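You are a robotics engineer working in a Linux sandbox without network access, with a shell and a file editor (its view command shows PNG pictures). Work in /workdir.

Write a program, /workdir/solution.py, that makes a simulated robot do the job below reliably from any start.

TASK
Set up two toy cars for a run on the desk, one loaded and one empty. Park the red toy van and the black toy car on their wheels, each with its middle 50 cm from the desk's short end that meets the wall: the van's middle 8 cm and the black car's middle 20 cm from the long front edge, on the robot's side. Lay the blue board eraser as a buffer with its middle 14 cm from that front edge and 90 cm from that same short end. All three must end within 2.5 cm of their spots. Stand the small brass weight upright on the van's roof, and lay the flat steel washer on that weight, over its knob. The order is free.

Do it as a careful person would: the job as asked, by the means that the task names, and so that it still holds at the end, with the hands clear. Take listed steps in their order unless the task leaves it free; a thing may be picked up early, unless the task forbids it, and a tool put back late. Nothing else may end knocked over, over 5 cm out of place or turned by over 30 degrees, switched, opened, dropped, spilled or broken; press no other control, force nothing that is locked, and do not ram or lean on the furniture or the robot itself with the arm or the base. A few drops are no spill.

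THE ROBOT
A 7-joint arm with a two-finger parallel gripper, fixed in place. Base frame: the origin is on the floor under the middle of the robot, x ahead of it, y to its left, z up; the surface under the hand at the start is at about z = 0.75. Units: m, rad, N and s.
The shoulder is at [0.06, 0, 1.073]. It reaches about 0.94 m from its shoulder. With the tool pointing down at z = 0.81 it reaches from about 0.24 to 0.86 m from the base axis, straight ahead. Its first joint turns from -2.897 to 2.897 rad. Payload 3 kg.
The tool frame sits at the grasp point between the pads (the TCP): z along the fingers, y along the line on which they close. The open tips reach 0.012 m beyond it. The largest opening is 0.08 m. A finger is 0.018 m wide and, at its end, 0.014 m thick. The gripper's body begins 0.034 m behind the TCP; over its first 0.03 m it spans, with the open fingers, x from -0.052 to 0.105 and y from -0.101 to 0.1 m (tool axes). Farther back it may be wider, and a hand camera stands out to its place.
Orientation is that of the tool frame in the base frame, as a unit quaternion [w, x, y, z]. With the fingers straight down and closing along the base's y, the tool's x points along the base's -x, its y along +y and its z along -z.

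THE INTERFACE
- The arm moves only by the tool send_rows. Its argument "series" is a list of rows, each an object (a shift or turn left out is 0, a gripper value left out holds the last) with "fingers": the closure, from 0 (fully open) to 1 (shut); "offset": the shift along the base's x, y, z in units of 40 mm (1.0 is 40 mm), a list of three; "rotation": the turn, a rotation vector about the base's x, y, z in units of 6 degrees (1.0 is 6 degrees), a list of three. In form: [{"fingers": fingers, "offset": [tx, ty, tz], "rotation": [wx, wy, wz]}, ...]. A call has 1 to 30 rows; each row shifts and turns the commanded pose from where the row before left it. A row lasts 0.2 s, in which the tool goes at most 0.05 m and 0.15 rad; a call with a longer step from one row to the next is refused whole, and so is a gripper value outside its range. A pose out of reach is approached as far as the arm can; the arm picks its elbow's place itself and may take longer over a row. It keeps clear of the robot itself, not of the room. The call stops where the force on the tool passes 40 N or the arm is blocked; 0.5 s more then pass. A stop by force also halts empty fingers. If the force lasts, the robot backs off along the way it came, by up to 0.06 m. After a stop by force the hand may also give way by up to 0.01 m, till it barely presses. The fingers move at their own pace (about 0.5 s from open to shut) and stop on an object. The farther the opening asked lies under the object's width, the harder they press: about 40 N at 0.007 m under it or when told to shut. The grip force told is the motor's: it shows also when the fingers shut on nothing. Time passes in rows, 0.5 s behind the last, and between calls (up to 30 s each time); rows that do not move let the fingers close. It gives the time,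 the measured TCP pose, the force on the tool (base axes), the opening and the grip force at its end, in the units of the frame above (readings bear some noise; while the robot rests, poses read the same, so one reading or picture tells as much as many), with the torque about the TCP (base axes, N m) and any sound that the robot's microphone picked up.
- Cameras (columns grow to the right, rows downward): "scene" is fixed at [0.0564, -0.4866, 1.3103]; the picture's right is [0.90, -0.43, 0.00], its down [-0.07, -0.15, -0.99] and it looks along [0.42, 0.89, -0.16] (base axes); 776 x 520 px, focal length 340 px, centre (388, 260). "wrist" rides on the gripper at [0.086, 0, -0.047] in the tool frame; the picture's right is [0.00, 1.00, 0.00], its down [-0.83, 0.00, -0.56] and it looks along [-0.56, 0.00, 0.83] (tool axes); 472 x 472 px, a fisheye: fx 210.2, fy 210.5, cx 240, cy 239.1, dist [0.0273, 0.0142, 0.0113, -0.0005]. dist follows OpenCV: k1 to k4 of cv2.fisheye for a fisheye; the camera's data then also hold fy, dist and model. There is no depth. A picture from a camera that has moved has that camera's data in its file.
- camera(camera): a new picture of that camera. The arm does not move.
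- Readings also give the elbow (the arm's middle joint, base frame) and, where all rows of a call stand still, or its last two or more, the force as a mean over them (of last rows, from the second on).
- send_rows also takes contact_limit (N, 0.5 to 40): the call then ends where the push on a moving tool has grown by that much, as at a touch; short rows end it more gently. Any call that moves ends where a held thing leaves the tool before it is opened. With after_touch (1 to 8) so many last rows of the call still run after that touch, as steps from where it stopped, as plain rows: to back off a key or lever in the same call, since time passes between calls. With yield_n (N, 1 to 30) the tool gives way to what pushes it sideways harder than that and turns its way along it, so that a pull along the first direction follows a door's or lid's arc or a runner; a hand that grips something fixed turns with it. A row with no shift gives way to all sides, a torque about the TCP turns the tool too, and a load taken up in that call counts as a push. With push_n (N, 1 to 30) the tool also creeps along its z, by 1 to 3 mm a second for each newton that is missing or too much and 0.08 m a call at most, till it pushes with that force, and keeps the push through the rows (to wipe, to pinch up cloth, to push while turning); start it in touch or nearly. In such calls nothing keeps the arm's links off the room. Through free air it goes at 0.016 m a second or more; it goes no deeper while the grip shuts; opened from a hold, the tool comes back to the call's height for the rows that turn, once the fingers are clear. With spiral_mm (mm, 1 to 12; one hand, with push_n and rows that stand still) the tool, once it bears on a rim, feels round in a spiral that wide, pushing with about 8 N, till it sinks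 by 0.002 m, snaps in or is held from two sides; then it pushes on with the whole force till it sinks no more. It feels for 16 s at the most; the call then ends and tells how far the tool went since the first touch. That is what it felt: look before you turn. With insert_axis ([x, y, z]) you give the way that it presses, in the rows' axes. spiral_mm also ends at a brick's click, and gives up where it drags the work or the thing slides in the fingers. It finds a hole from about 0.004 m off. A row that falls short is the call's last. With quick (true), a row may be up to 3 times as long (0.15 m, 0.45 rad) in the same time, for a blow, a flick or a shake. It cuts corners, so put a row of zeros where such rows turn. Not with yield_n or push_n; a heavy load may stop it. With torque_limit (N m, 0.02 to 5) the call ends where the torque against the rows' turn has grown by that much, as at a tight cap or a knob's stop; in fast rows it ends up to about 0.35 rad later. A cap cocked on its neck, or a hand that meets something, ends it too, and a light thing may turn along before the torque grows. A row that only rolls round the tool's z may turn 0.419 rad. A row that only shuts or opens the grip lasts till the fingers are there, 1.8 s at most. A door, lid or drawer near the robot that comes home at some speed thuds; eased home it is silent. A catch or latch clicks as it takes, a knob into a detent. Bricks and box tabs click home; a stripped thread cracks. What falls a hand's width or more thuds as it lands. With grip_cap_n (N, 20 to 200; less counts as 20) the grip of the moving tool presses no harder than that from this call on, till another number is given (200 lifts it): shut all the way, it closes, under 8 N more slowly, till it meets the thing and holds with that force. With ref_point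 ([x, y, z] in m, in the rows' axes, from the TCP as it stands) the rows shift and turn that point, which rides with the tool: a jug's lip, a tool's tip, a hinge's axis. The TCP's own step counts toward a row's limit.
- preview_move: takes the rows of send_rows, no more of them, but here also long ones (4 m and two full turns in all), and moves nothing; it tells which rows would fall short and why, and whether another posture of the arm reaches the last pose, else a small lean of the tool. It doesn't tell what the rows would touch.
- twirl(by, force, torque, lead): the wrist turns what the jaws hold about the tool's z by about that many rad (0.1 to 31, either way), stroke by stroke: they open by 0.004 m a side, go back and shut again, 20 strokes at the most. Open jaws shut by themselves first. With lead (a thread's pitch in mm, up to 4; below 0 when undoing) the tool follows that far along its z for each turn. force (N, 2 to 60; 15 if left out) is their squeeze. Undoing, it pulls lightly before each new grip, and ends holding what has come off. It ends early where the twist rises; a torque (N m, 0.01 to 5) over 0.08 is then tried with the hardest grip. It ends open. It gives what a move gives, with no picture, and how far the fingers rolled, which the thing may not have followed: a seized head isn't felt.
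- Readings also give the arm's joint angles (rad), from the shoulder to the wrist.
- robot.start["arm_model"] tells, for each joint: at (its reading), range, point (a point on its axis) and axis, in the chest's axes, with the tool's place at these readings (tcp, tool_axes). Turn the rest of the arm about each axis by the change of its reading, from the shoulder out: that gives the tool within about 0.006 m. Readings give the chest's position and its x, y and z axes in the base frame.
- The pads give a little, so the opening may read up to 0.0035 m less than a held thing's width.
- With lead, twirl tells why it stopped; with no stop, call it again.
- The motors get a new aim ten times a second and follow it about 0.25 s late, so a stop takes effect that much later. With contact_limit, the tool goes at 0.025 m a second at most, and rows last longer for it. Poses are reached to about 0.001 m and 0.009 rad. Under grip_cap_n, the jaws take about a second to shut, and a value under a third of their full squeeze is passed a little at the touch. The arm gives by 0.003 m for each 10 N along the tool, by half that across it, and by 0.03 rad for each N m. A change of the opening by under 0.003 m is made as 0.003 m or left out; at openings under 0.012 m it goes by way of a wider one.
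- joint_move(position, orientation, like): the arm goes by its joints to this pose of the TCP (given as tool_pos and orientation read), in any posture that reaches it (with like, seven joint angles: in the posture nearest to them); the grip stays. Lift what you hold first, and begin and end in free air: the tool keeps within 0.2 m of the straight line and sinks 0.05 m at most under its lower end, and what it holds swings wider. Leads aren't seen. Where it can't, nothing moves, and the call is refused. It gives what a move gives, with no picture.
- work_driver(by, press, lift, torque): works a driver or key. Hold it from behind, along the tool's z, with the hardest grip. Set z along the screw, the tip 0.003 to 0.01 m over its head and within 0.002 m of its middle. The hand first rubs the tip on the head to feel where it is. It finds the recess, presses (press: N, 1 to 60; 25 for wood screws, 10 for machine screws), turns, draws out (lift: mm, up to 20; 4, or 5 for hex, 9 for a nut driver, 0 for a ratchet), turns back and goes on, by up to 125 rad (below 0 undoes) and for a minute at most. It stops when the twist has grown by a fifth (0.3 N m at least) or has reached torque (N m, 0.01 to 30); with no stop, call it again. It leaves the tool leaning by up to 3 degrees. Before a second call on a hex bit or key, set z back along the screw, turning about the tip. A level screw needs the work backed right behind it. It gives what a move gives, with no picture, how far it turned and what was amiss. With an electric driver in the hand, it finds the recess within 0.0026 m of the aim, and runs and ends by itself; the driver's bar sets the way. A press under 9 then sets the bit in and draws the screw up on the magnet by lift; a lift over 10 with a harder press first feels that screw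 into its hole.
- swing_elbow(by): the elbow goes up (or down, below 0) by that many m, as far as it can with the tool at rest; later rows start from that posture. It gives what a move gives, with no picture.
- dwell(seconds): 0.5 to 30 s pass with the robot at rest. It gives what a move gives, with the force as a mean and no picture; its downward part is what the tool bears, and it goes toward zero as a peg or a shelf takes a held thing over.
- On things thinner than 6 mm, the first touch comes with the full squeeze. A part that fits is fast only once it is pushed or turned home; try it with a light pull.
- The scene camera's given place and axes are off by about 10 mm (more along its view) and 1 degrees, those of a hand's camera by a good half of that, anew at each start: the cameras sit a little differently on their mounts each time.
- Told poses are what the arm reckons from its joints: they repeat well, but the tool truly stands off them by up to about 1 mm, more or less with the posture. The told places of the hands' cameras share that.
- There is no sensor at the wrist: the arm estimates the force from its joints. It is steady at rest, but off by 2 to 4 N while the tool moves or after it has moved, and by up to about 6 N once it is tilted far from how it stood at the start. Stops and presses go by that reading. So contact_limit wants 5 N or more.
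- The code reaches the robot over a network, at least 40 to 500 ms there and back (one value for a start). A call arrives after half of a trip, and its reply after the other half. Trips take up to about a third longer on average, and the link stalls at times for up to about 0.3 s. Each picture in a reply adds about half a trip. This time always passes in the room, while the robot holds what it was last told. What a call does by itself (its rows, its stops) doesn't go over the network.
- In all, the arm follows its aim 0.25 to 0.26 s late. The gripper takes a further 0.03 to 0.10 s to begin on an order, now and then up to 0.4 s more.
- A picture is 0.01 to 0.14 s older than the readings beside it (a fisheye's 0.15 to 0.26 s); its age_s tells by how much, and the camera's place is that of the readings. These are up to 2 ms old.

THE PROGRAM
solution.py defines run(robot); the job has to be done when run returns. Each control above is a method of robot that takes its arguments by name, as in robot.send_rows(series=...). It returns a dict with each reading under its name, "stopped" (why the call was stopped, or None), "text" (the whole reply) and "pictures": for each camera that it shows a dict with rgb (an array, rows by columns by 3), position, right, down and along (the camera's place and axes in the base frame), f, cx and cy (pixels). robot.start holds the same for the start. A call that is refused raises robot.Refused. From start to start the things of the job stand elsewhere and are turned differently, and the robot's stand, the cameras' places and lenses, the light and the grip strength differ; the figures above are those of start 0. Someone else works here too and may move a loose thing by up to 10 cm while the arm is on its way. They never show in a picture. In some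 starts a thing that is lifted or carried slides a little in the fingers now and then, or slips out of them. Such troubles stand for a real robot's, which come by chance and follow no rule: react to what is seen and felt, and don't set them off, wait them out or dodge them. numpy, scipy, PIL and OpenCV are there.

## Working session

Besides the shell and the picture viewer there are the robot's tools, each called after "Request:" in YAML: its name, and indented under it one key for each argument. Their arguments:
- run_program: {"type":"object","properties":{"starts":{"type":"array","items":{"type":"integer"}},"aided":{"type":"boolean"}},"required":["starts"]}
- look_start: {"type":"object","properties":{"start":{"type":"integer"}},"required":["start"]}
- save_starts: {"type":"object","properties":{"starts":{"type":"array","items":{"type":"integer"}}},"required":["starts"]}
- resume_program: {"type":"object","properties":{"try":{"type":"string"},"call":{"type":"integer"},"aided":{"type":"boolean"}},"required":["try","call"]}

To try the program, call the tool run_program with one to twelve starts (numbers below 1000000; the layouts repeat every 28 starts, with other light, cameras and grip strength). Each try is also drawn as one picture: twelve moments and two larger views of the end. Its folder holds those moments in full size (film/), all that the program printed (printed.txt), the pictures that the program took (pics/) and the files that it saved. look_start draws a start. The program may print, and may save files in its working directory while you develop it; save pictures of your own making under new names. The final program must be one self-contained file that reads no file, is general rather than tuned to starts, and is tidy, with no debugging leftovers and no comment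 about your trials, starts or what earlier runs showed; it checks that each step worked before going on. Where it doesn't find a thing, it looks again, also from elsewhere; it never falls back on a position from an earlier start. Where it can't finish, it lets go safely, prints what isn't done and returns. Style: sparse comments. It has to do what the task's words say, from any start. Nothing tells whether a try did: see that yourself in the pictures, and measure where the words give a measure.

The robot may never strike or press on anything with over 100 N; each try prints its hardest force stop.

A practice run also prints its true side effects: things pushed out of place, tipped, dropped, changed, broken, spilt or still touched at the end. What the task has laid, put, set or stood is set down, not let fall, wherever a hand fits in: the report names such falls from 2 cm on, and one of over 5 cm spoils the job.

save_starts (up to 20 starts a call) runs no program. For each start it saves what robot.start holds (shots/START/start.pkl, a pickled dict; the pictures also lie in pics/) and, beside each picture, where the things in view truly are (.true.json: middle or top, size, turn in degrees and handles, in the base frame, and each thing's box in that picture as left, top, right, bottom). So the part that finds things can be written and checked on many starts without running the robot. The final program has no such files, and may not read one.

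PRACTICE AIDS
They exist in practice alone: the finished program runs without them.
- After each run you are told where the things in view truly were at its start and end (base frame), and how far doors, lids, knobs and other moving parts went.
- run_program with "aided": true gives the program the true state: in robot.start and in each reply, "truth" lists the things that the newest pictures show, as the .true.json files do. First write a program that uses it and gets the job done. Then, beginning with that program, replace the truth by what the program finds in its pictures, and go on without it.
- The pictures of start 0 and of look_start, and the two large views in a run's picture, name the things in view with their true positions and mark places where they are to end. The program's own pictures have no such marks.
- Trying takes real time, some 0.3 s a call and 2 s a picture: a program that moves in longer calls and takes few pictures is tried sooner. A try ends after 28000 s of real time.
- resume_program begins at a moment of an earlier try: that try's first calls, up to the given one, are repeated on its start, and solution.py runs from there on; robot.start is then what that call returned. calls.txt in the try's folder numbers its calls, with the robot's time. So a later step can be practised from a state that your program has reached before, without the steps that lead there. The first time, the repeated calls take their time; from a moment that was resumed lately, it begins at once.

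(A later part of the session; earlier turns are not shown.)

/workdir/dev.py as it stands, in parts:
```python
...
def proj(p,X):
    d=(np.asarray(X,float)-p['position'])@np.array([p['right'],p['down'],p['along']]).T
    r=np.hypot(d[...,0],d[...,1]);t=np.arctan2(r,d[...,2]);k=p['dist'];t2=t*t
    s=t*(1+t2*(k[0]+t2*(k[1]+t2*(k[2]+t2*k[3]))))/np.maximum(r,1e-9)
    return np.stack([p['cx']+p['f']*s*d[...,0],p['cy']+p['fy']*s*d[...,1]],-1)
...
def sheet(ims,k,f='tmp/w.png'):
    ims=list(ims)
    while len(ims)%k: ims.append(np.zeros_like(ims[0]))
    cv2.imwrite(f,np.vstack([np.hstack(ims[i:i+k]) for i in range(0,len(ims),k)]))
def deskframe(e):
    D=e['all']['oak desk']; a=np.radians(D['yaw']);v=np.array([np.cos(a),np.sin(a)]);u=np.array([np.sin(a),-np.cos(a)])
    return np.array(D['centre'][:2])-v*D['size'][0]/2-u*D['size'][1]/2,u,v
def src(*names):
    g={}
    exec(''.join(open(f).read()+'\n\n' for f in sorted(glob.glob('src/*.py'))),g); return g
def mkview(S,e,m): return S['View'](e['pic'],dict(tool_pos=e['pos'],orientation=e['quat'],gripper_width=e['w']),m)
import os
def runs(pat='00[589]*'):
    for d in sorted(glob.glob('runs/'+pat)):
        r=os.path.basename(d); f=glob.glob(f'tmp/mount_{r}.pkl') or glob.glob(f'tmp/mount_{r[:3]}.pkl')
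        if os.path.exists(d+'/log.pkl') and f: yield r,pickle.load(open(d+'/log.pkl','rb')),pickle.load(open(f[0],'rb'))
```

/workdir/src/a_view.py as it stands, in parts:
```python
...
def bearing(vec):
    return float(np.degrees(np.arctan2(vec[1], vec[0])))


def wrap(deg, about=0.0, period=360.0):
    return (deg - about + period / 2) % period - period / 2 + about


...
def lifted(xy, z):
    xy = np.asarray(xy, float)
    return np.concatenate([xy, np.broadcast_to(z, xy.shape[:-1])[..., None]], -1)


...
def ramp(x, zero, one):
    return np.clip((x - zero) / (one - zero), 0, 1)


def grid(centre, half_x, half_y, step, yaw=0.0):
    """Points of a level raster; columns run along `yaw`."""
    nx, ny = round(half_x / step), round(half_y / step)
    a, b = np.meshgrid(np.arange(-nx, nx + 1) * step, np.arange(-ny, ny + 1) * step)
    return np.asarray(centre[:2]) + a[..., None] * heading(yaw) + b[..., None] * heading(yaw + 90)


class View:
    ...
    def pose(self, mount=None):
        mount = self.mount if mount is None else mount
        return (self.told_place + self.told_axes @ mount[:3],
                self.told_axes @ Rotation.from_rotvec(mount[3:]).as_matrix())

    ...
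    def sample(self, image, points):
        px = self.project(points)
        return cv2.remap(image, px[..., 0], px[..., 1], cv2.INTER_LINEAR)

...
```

View /workdir/tmp/w.png

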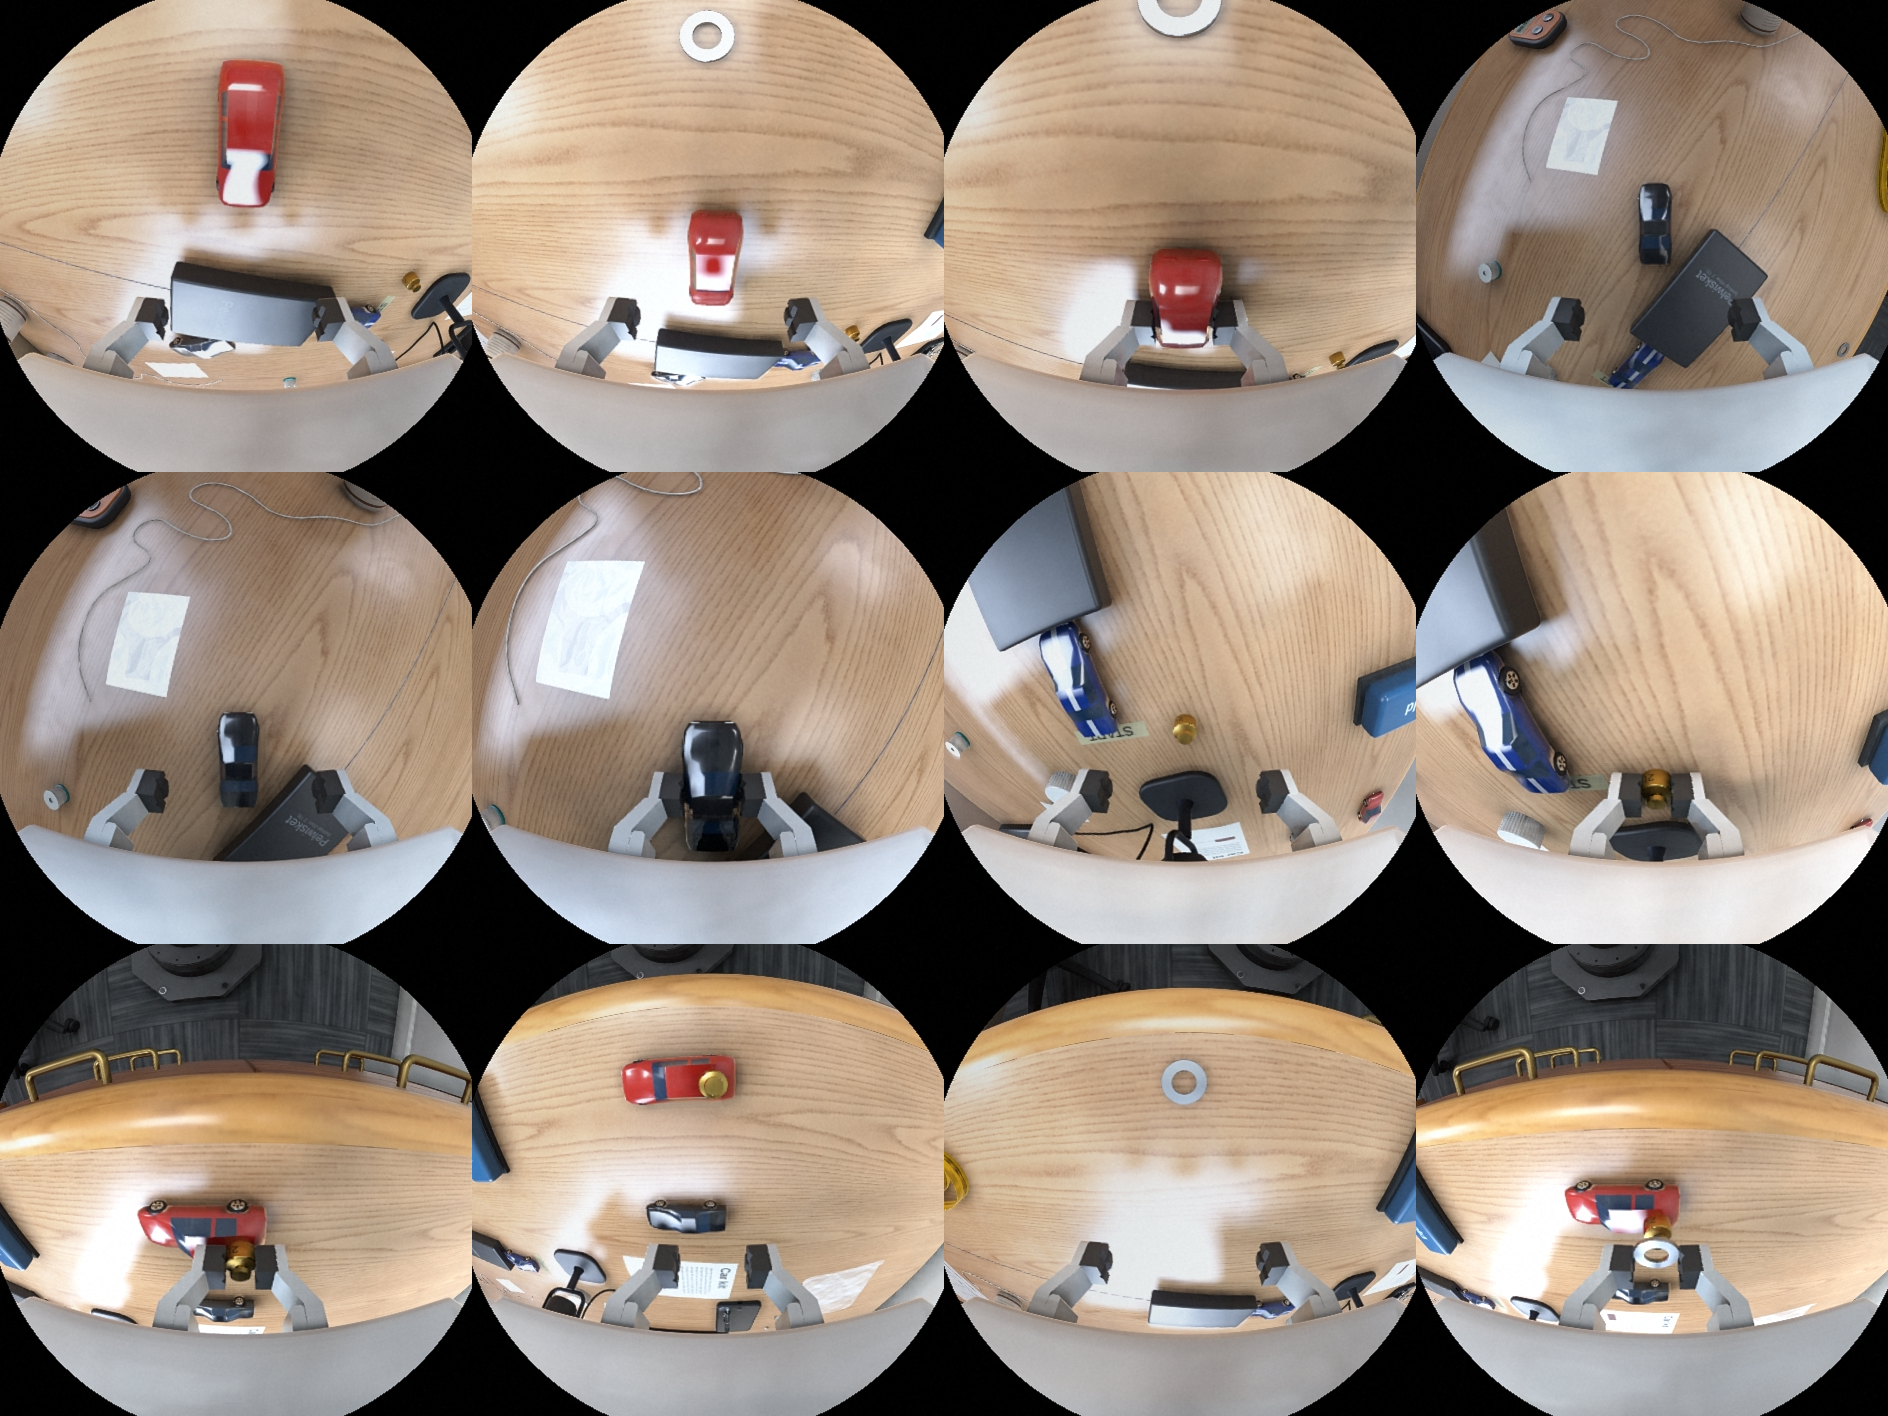

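```bash
cd /workdir && cat > t_fuse.py <<'E'
from dev import *
import sys
S=src(); globals().update({k:S[k] for k in 'grid lifted ramp blur'.split()})
def fuse(V,P,z,f,maxs=1.6):
    t=w=0
    for v in V:
        pl=v.pose()[0]; s=np.linalg.norm(P-pl[:2],axis=-1)/(pl[2]-z)
        k=(v.sample(v.clear,lifted(P,z))>0.99)*(s<maxs)/(0.5+s*s)**2
        im=v.sample(f(v),lifted(P,z))
        if im.ndim==3: k=k[...,None]
        t=t+k*im; w=w+k
    return t/np.maximum(w,1e-6)
ims=[]
for r,L,m in runs('00[589]*'):
    c,u,v=deskframe(L[0]); P=grid(c+0.9*u+0.24*v,0.42,0.25,0.0014,-45)
    V=[mkview(S,e,m) for e in L if e['tag']=='survey']
    im=fuse(V,P,0.755,lambda v:v.rgb)
    ims.append(np.clip(im[::-1,:,::-1],0,255).astype(np.uint8).copy()); cv2.putText(ims[-1],r,(5,15),0,0.5,(0,0,255))
sheet(ims[1:13],3)
E
python t_fuse.py
```

```text
(no output)
```

View /workdir/tmp/w.png

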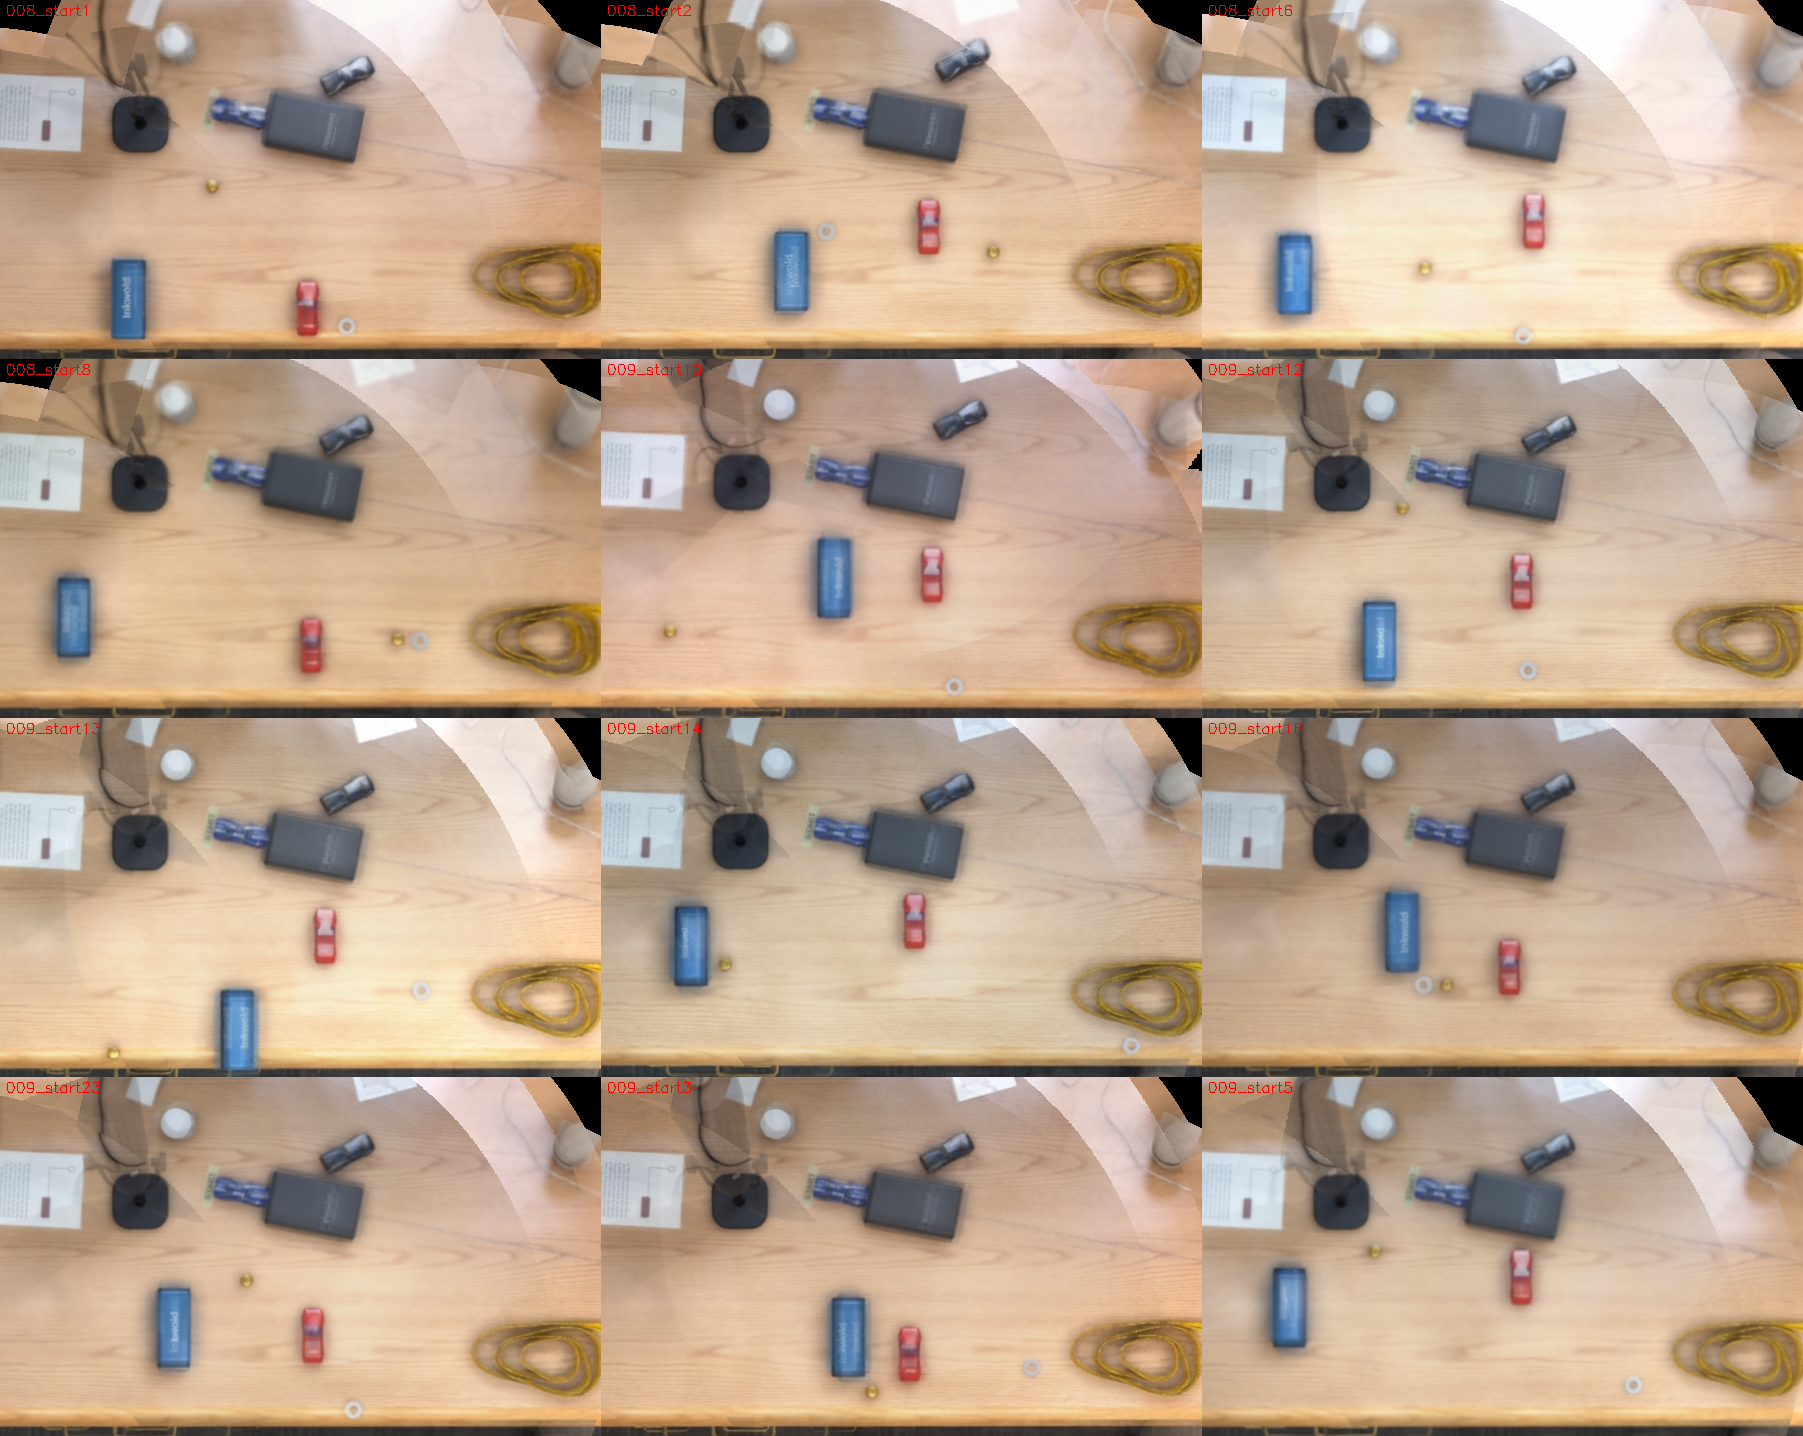

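```bash
cd /workdir && cat > src/c_spot.py <<'E'
VAN, CAR, ERASER, WEIGHT, WASHER = "red van", "black car", "eraser", "brass weight", "washer"
SIZE = {VAN: (0.076, 0.030, 0.024), CAR: (0.076, 0.030, 0.020), ERASER: (0.110, 0.045, 0.028),
        WEIGHT: (0.016, 0.016, 0.0167), WASHER: (0.024, 0.024, 0.0025)}
ROUND = (WEIGHT, WASHER)


def likeness(view, name):
    """For each pixel, how well its colour suits the thing."""
    if name == VAN:
        return ramp(view.red, 0.2, 0.55)
    if name == ERASER:
        return ramp(view.red, -0.35, -0.6) * ramp(view.yellow, -0.25, -0.45)
    if name == WEIGHT:
        return ramp(view.yellow, 0.15, 0.6) * ramp(view.red, 0.35, 0.15)
    grey = ramp(view.warmth, 0.75, 0.2)
    if name == WASHER:
        return grey
    tinted = np.maximum(ramp(view.yellow, -0.6, -0.9), ramp(view.red, 0.3, 0.6))
    return grey * (0.3 + 0.7 * ramp(view.light, -0.3, -0.8)) * (1 - tinted)


def fuse(views, images, points, z, most=1.6):
    """The images laid on a level raster, steep sights counting most; NaN where none sees it."""
    total, weight = 0, 0
    for view, image in zip(views, images):
        place = view.pose()[0]
        slant = np.linalg.norm(points - place[:2], axis=-1) / (place[2] - z)
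        value, clear = np.moveaxis(view.sample(np.dstack([image, view.clear]).astype(np.float32), lifted(points, z)), -1, 0)
        w = (clear > 0.99) * (slant < most) / (0.5 + slant ** 2) ** 2
        total, weight = total + w * value, weight + w
    return np.where(weight > 0, total / np.maximum(weight, 1e-9), np.nan).astype(np.float32)


def average(image, region):
    return cv2.filter2D(image, -1, (region / region.sum()).astype(np.float32), borderType=cv2.BORDER_REPLICATE)


def match_block(image, step, length, width, yaw):
    a, b = np.moveaxis(grid([0, 0], 0.07, 0.07, step, -yaw), -1, 0)
    inside = (np.abs(a) < length / 2 - 0.002) & (np.abs(b) < width / 2 - 0.002)
    halves = [average(image, inside & (a * s >= 0)) for s in (-1, 1)]
    sides = [average(image, (np.abs(a) < length / 2) & (np.abs(b * s - width / 2 - 0.007) < 0.004)) for s in (-1, 1)]
    ends = average(image, (np.abs(np.abs(a) - length / 2 - 0.007) < 0.004) & (np.abs(b) < width / 2))
    return (np.minimum(*halves) + sum(halves)) / 3 - 0.5 * np.maximum(*sides) - 0.25 * sum(sides) - 0.5 * ends


def match_round(image, step, name):
    a, b = np.moveaxis(grid([0, 0], 0.022, 0.022, step), -1, 0)
    r = np.hypot(a, b)
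    sectors = [a * x + b * y > 0.7 * r for x, y in map(heading, range(0, 360, 45))]
    if name == WEIGHT:
        around = np.sort([average(image, s & (r > 0.011) & (r < 0.018)) for s in sectors], 0)
        return average(image, r < 0.0075) - around[3:].mean(0)
    ring = np.array([average(image, s & (r > 0.0075) & (r < 0.011)) for s in sectors])
    around = np.array([average(image, s & (r > 0.0135) & (r < 0.017)) for s in sectors])
    return np.minimum(ring.min(0) - average(image, r < 0.005), np.sort(ring - around, 0)[2])


def spot(name, views, points, allowed, floor=TOP):
    """The best place for the thing on a raster, as (place, yaw, score)."""
    along = points[0, 1] - points[0, 0]
    step = np.linalg.norm(along)
    level = floor + (0.85 if name in (ERASER, WASHER) else 0.55) * SIZE[name][2]
    image = fuse(views, [likeness(v, name) for v in views], points, level)
    seen = cv2.erode(np.isfinite(image).astype(np.uint8), np.ones((9, 9), np.uint8)) > 0
    image = np.nan_to_num(image)
    if name in ROUND:
        yaws, scores = [0], match_round(image, step, name)[None]
    else:
        yaws = np.arange(0, 180, 7.5)
        scores = np.array([match_block(image, step, *SIZE[name][:2], yaw) for yaw in yaws])
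    scores[:, ~(allowed & seen)] = -1
    k, row, col = np.unravel_index(scores.argmax(), scores.shape)
    return points[row, col], yaws[k] + bearing(along), float(scores[k, row, col])
E
cat >> dev.py <<'E'
NAMES={'red van':'red toy van','black car':'black toy car','eraser':'board eraser','brass weight':'twenty gram weight','washer':'washer'}
np.set_printoptions(suppress=True,precision=2,linewidth=200)
E
cat > t_spot.py <<'E'
from dev import *
import time
S=src(); globals().update(S)
for r,L,m in runs('00[589]*'):
    c,u,v=deskframe(L[0]); P=grid(c+0.75*u+0.26*v,0.7,0.28,0.002,-45); on=(P-c)@v>0.005
    E=[e for e in L if e['tag']=='survey']; V=[mkview(S,e,m) for e in E]; out=r; t=time.time()
    for n,tn in NAMES.items():
        T=E[-1]['all'][tn]; p,y,s=spot(n,V,P,on); q,_,s2=spot(n,V,P,on&(np.linalg.norm(P-T['centre'][:2],axis=-1)>0.05))
        out+=f" | {np.linalg.norm(p-T['centre'][:2])*1000:.0f}mm {wrap(y-T['yaw'],0,180) if n not in ROUND else 0:.0f} {s:.2f}/{s2:.2f} ({(q-c)@u:.2f},{(q-c)@v:.2f})"
    print(out,round(time.time()-t))
E
python t_spot.py
```

```text
005_start0 | 4mm 0 0.41/0.05 (0.93,0.24) | 526mm 10 0.29/0.29 (0.43,0.42) | 1mm 0 0.61/0.10 (0.86,0.13) | 419mm 0 0.61/0.61 (1.37,0.13) | 1mm 0 0.76/0.05 (0.67,0.39) 8
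008_start1 | 3mm -0 0.51/0.10 (0.91,0.11) | 534mm 9 0.30/0.30 (0.43,0.42) | 2mm -0 0.69/0.13 (0.66,0.02) | 596mm 0 0.56/0.56 (1.36,0.13) | 2mm 0 0.68/0.05 (0.67,0.39) 8
008_start2 | 2mm -0 0.45/0.08 (0.94,0.23) | 555mm -21 0.35/0.35 (0.43,0.43) | 2mm -0 0.61/0.14 (0.75,0.16) | 340mm 0 0.61/0.61 (1.37,0.13) | 1mm 0 0.75/0.02 (0.83,0.53) 8
008_start6 | 6mm -0 0.39/0.05 (0.95,0.23) | 555mm 77 0.23/0.23 (0.41,0.43) | 1mm -0 0.62/0.13 (0.61,0.06) | 575mm 0 0.63/0.63 (1.37,0.13) | 1mm 0 0.50/0.03 (1.05,0.13) 8
008_start8 | 2mm -0 0.55/0.11 (0.92,0.14) | 5mm -6 0.36/0.29 (0.43,0.42) | 1mm -0 0.53/0.14 (0.58,0.08) | 328mm 0 0.61/0.61 (1.36,0.13) | 2mm 0 0.74/0.02 (0.83,0.53) 8
009_start10 | 4mm 0 0.39/0.06 (0.94,0.24) | 1mm -5 0.50/0.22 (1.45,0.08) | 3mm 0 0.60/0.10 (0.80,0.13) | 760mm 0 0.65/0.65 (1.33,0.14) | 1mm 0 0.66/0.05 (0.31,0.51) 8
009_start12 | 5mm -0 0.39/0.06 (0.92,0.23) | 3mm -6 0.48/0.27 (1.45,0.08) | 1mm -0 0.58/0.13 (0.73,0.05) | 589mm 0 0.64/0.64 (1.33,0.14) | 0mm 0 0.73/0.07 (0.61,0.53) 8
009_start13 | 5mm -0 0.38/0.06 (0.93,0.24) | 3mm -6 0.50/0.26 (0.80,0.33) | 2mm -0 0.64/0.11 (0.82,0.01) | 706mm 0 0.63/0.63 (1.33,0.14) | 2mm 0 0.77/0.05 (0.31,0.51) 8
009_start14 | 2mm -0 0.43/0.08 (0.91,0.26) | 1mm -6 0.53/0.27 (0.80,0.33) | 2mm -0 0.53/0.15 (0.60,0.12) | 676mm 0 0.67/0.67 (1.33,0.14) | 2mm 0 0.74/0.04 (0.32,0.53) 8
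009_start16 | 2mm -0 0.49/0.11 (0.91,0.19) | 1mm -6 0.47/0.24 (0.80,0.33) | 2mm -0 0.57/0.09 (0.76,0.24) | 507mm 0 0.65/0.65 (1.33,0.14) | 2mm 0 0.55/0.05 (0.31,0.51) 8
009_start23 | 2mm -0 0.49/0.11 (0.92,0.18) | 3mm -6 0.50/0.27 (0.80,0.33) | 2mm -0 0.56/0.13 (0.72,0.19) | 513mm 0 0.63/0.63 (1.33,0.14) | 0mm 0 0.71/0.07 (0.31,0.51) 8
009_start3 | 2mm -0 0.51/0.10 (0.91,0.16) | 1mm -6 0.53/0.27 (0.80,0.33) | 1mm -0 0.66/0.12 (0.82,0.18) | 481mm 0 0.62/0.62 (1.33,0.14) | 1mm 0 0.80/0.05 (0.83,0.53) 8
009_start5 | 4mm -0 0.40/0.05 (0.92,0.26) | 3mm -6 0.41/0.21 (0.80,0.33) | 3mm -0 0.44/0.16 (0.61,0.12) | 616mm 0 0.64/0.64 (1.33,0.14) | 1mm 0 0.61/0.04 (0.31,0.50) 8
```

```bash
cd /workdir && cat > t_cue.py <<'E'
from dev import *
S=src(); globals().update(S)
for r,L,m in runs('00[589]*'):
    c,u,v=deskframe(L[0]); E=[e for e in L if e['tag']=='survey']; V=[mkview(S,e,m) for e in E]; out=r.ljust(12)
    A=E[-1]['all']
    for nm,p,y,hx,hy in (('blk',A['black toy car']['centre'],A['black toy car']['yaw'],.034,.012),('blu',c+0.812*u+0.33*v,-55,.03,.012),('wt',A['twenty gram weight']['centre'],0,.005,.005),('tape',c+1.35*u+0.135*v,-45,.01,.003)):
        P=grid(p,hx,hy,0.001,y)
        z=0.75 if nm=='tape' else 0.76
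        out+=' | '+nm+' '+' '.join('%5.2f'%np.nanmean(fuse(V,[getattr(w,k) for w in V],P,z)) for k in('red','yellow','light'))
    P=grid(A['twenty gram weight']['centre'],0.03,0.03,0.002); print(out, '%.2f'%spot(WEIGHT,V,P,np.ones(P.shape[:2],bool))[2])
E
python t_cue.py
```

```text
005_start0   | blk -0.24 -0.30 -0.26 | blu -0.29 -0.45 -0.44 | wt -0.05  0.30  0.04 | tape -0.11  0.25  0.22 0.28
008_start1   | blk -0.26 -0.31 -0.30 | blu -0.31 -0.47 -0.45 | wt -0.04  0.28 -0.04 | tape -0.05  0.50  0.17 0.39
008_start2   | blk -0.24 -0.32 -0.42 | blu -0.32 -0.50 -0.52 | wt -0.02  0.32 -0.05 | tape -0.06  0.48  0.12 0.38
008_start6   | blk -0.25 -0.29 -0.31 | blu -0.31 -0.45 -0.37 | wt -0.06  0.28  0.05 | tape -0.13  0.31  0.23 0.28
008_start8   | blk -0.24 -0.32 -0.49 | blu -0.31 -0.49 -0.50 | wt -0.00  0.32 -0.08 | tape -0.06  0.35  0.14 0.34
009_start10  | blk -0.24 -0.30 -0.52 | blu -0.29 -0.48 -0.48 | wt -0.01  0.34 -0.07 | tape -0.03  0.87  0.11 0.36
009_start12  | blk -0.24 -0.29 -0.50 | blu -0.31 -0.50 -0.48 | wt -0.01  0.30 -0.06 | tape -0.06  0.36  0.09 0.37
009_start13  | blk -0.23 -0.29 -0.50 | blu -0.31 -0.50 -0.45 | wt -0.03  0.33 -0.01 | tape -0.13  0.49  0.21 0.20
009_start14  | blk -0.24 -0.31 -0.65 | blu -0.32 -0.52 -0.54 | wt  0.00  0.33 -0.13 | tape -0.06  0.26  0.14 0.38
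009_start16  | blk -0.24 -0.30 -0.54 | blu -0.31 -0.50 -0.50 | wt -0.02  0.31 -0.05 | tape -0.06  0.28  0.15 0.34
009_start23  | blk -0.25 -0.32 -0.56 | blu -0.33 -0.52 -0.49 | wt -0.01  0.34 -0.07 | tape -0.07  0.36  0.14 0.39
009_start3   | blk -0.24 -0.31 -0.57 | blu -0.33 -0.53 -0.51 | wt  0.01  0.35 -0.10 | tape -0.08  0.47  0.16 0.38
009_start5   | blk -0.25 -0.31 -0.47 | blu -0.31 -0.49 -0.44 | wt -0.02  0.31 -0.10 | tape -0.09  0.28  0.19 0.36
```

```bash
cd /workdir && cat > t_crop.py <<'E'
from dev import *
S=src(); globals().update(S)
def rect(v,c,z,h=0.02,n=200,yaw=-45):
    P=grid(c,h,h,2*h/n,yaw)[:n,:n]; return np.clip(v.sample(v.rgb,lifted(P,z))[::-1,:,::-1],0,255).astype(np.uint8).copy()
rows={k:[] for k in 'abcd'}
for r,L,m in runs('00[589]*'):
    for k,tag,n,dz in (('a','look twenty gram weight','twenty gram weight',0.002),('b','look washer','washer',0.001),('c','loaded','twenty gram weight',0.002),('d','stack','twenty gram weight',0.004)):
        E=[e for e in L if e['tag']==tag and n in e['all']]
        if not E: continue
        e=min(E,key=lambda e:np.linalg.norm(e['pic']['position'][:2]-np.array(e['all'][n]['centre'][:2])))
        T=e['all'][n]; im=rect(mkview(S,e,m),T['centre'],T['centre'][2]+dz); cv2.putText(im,r[2:].replace('_start','_')+' %d'%T['tilt'],(2,12),0,0.45,(255,0,0)); rows[k].append(im)
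sheet(sum(rows.values(),[]),9)
E
python t_crop.py
```

```text
(no output)
```

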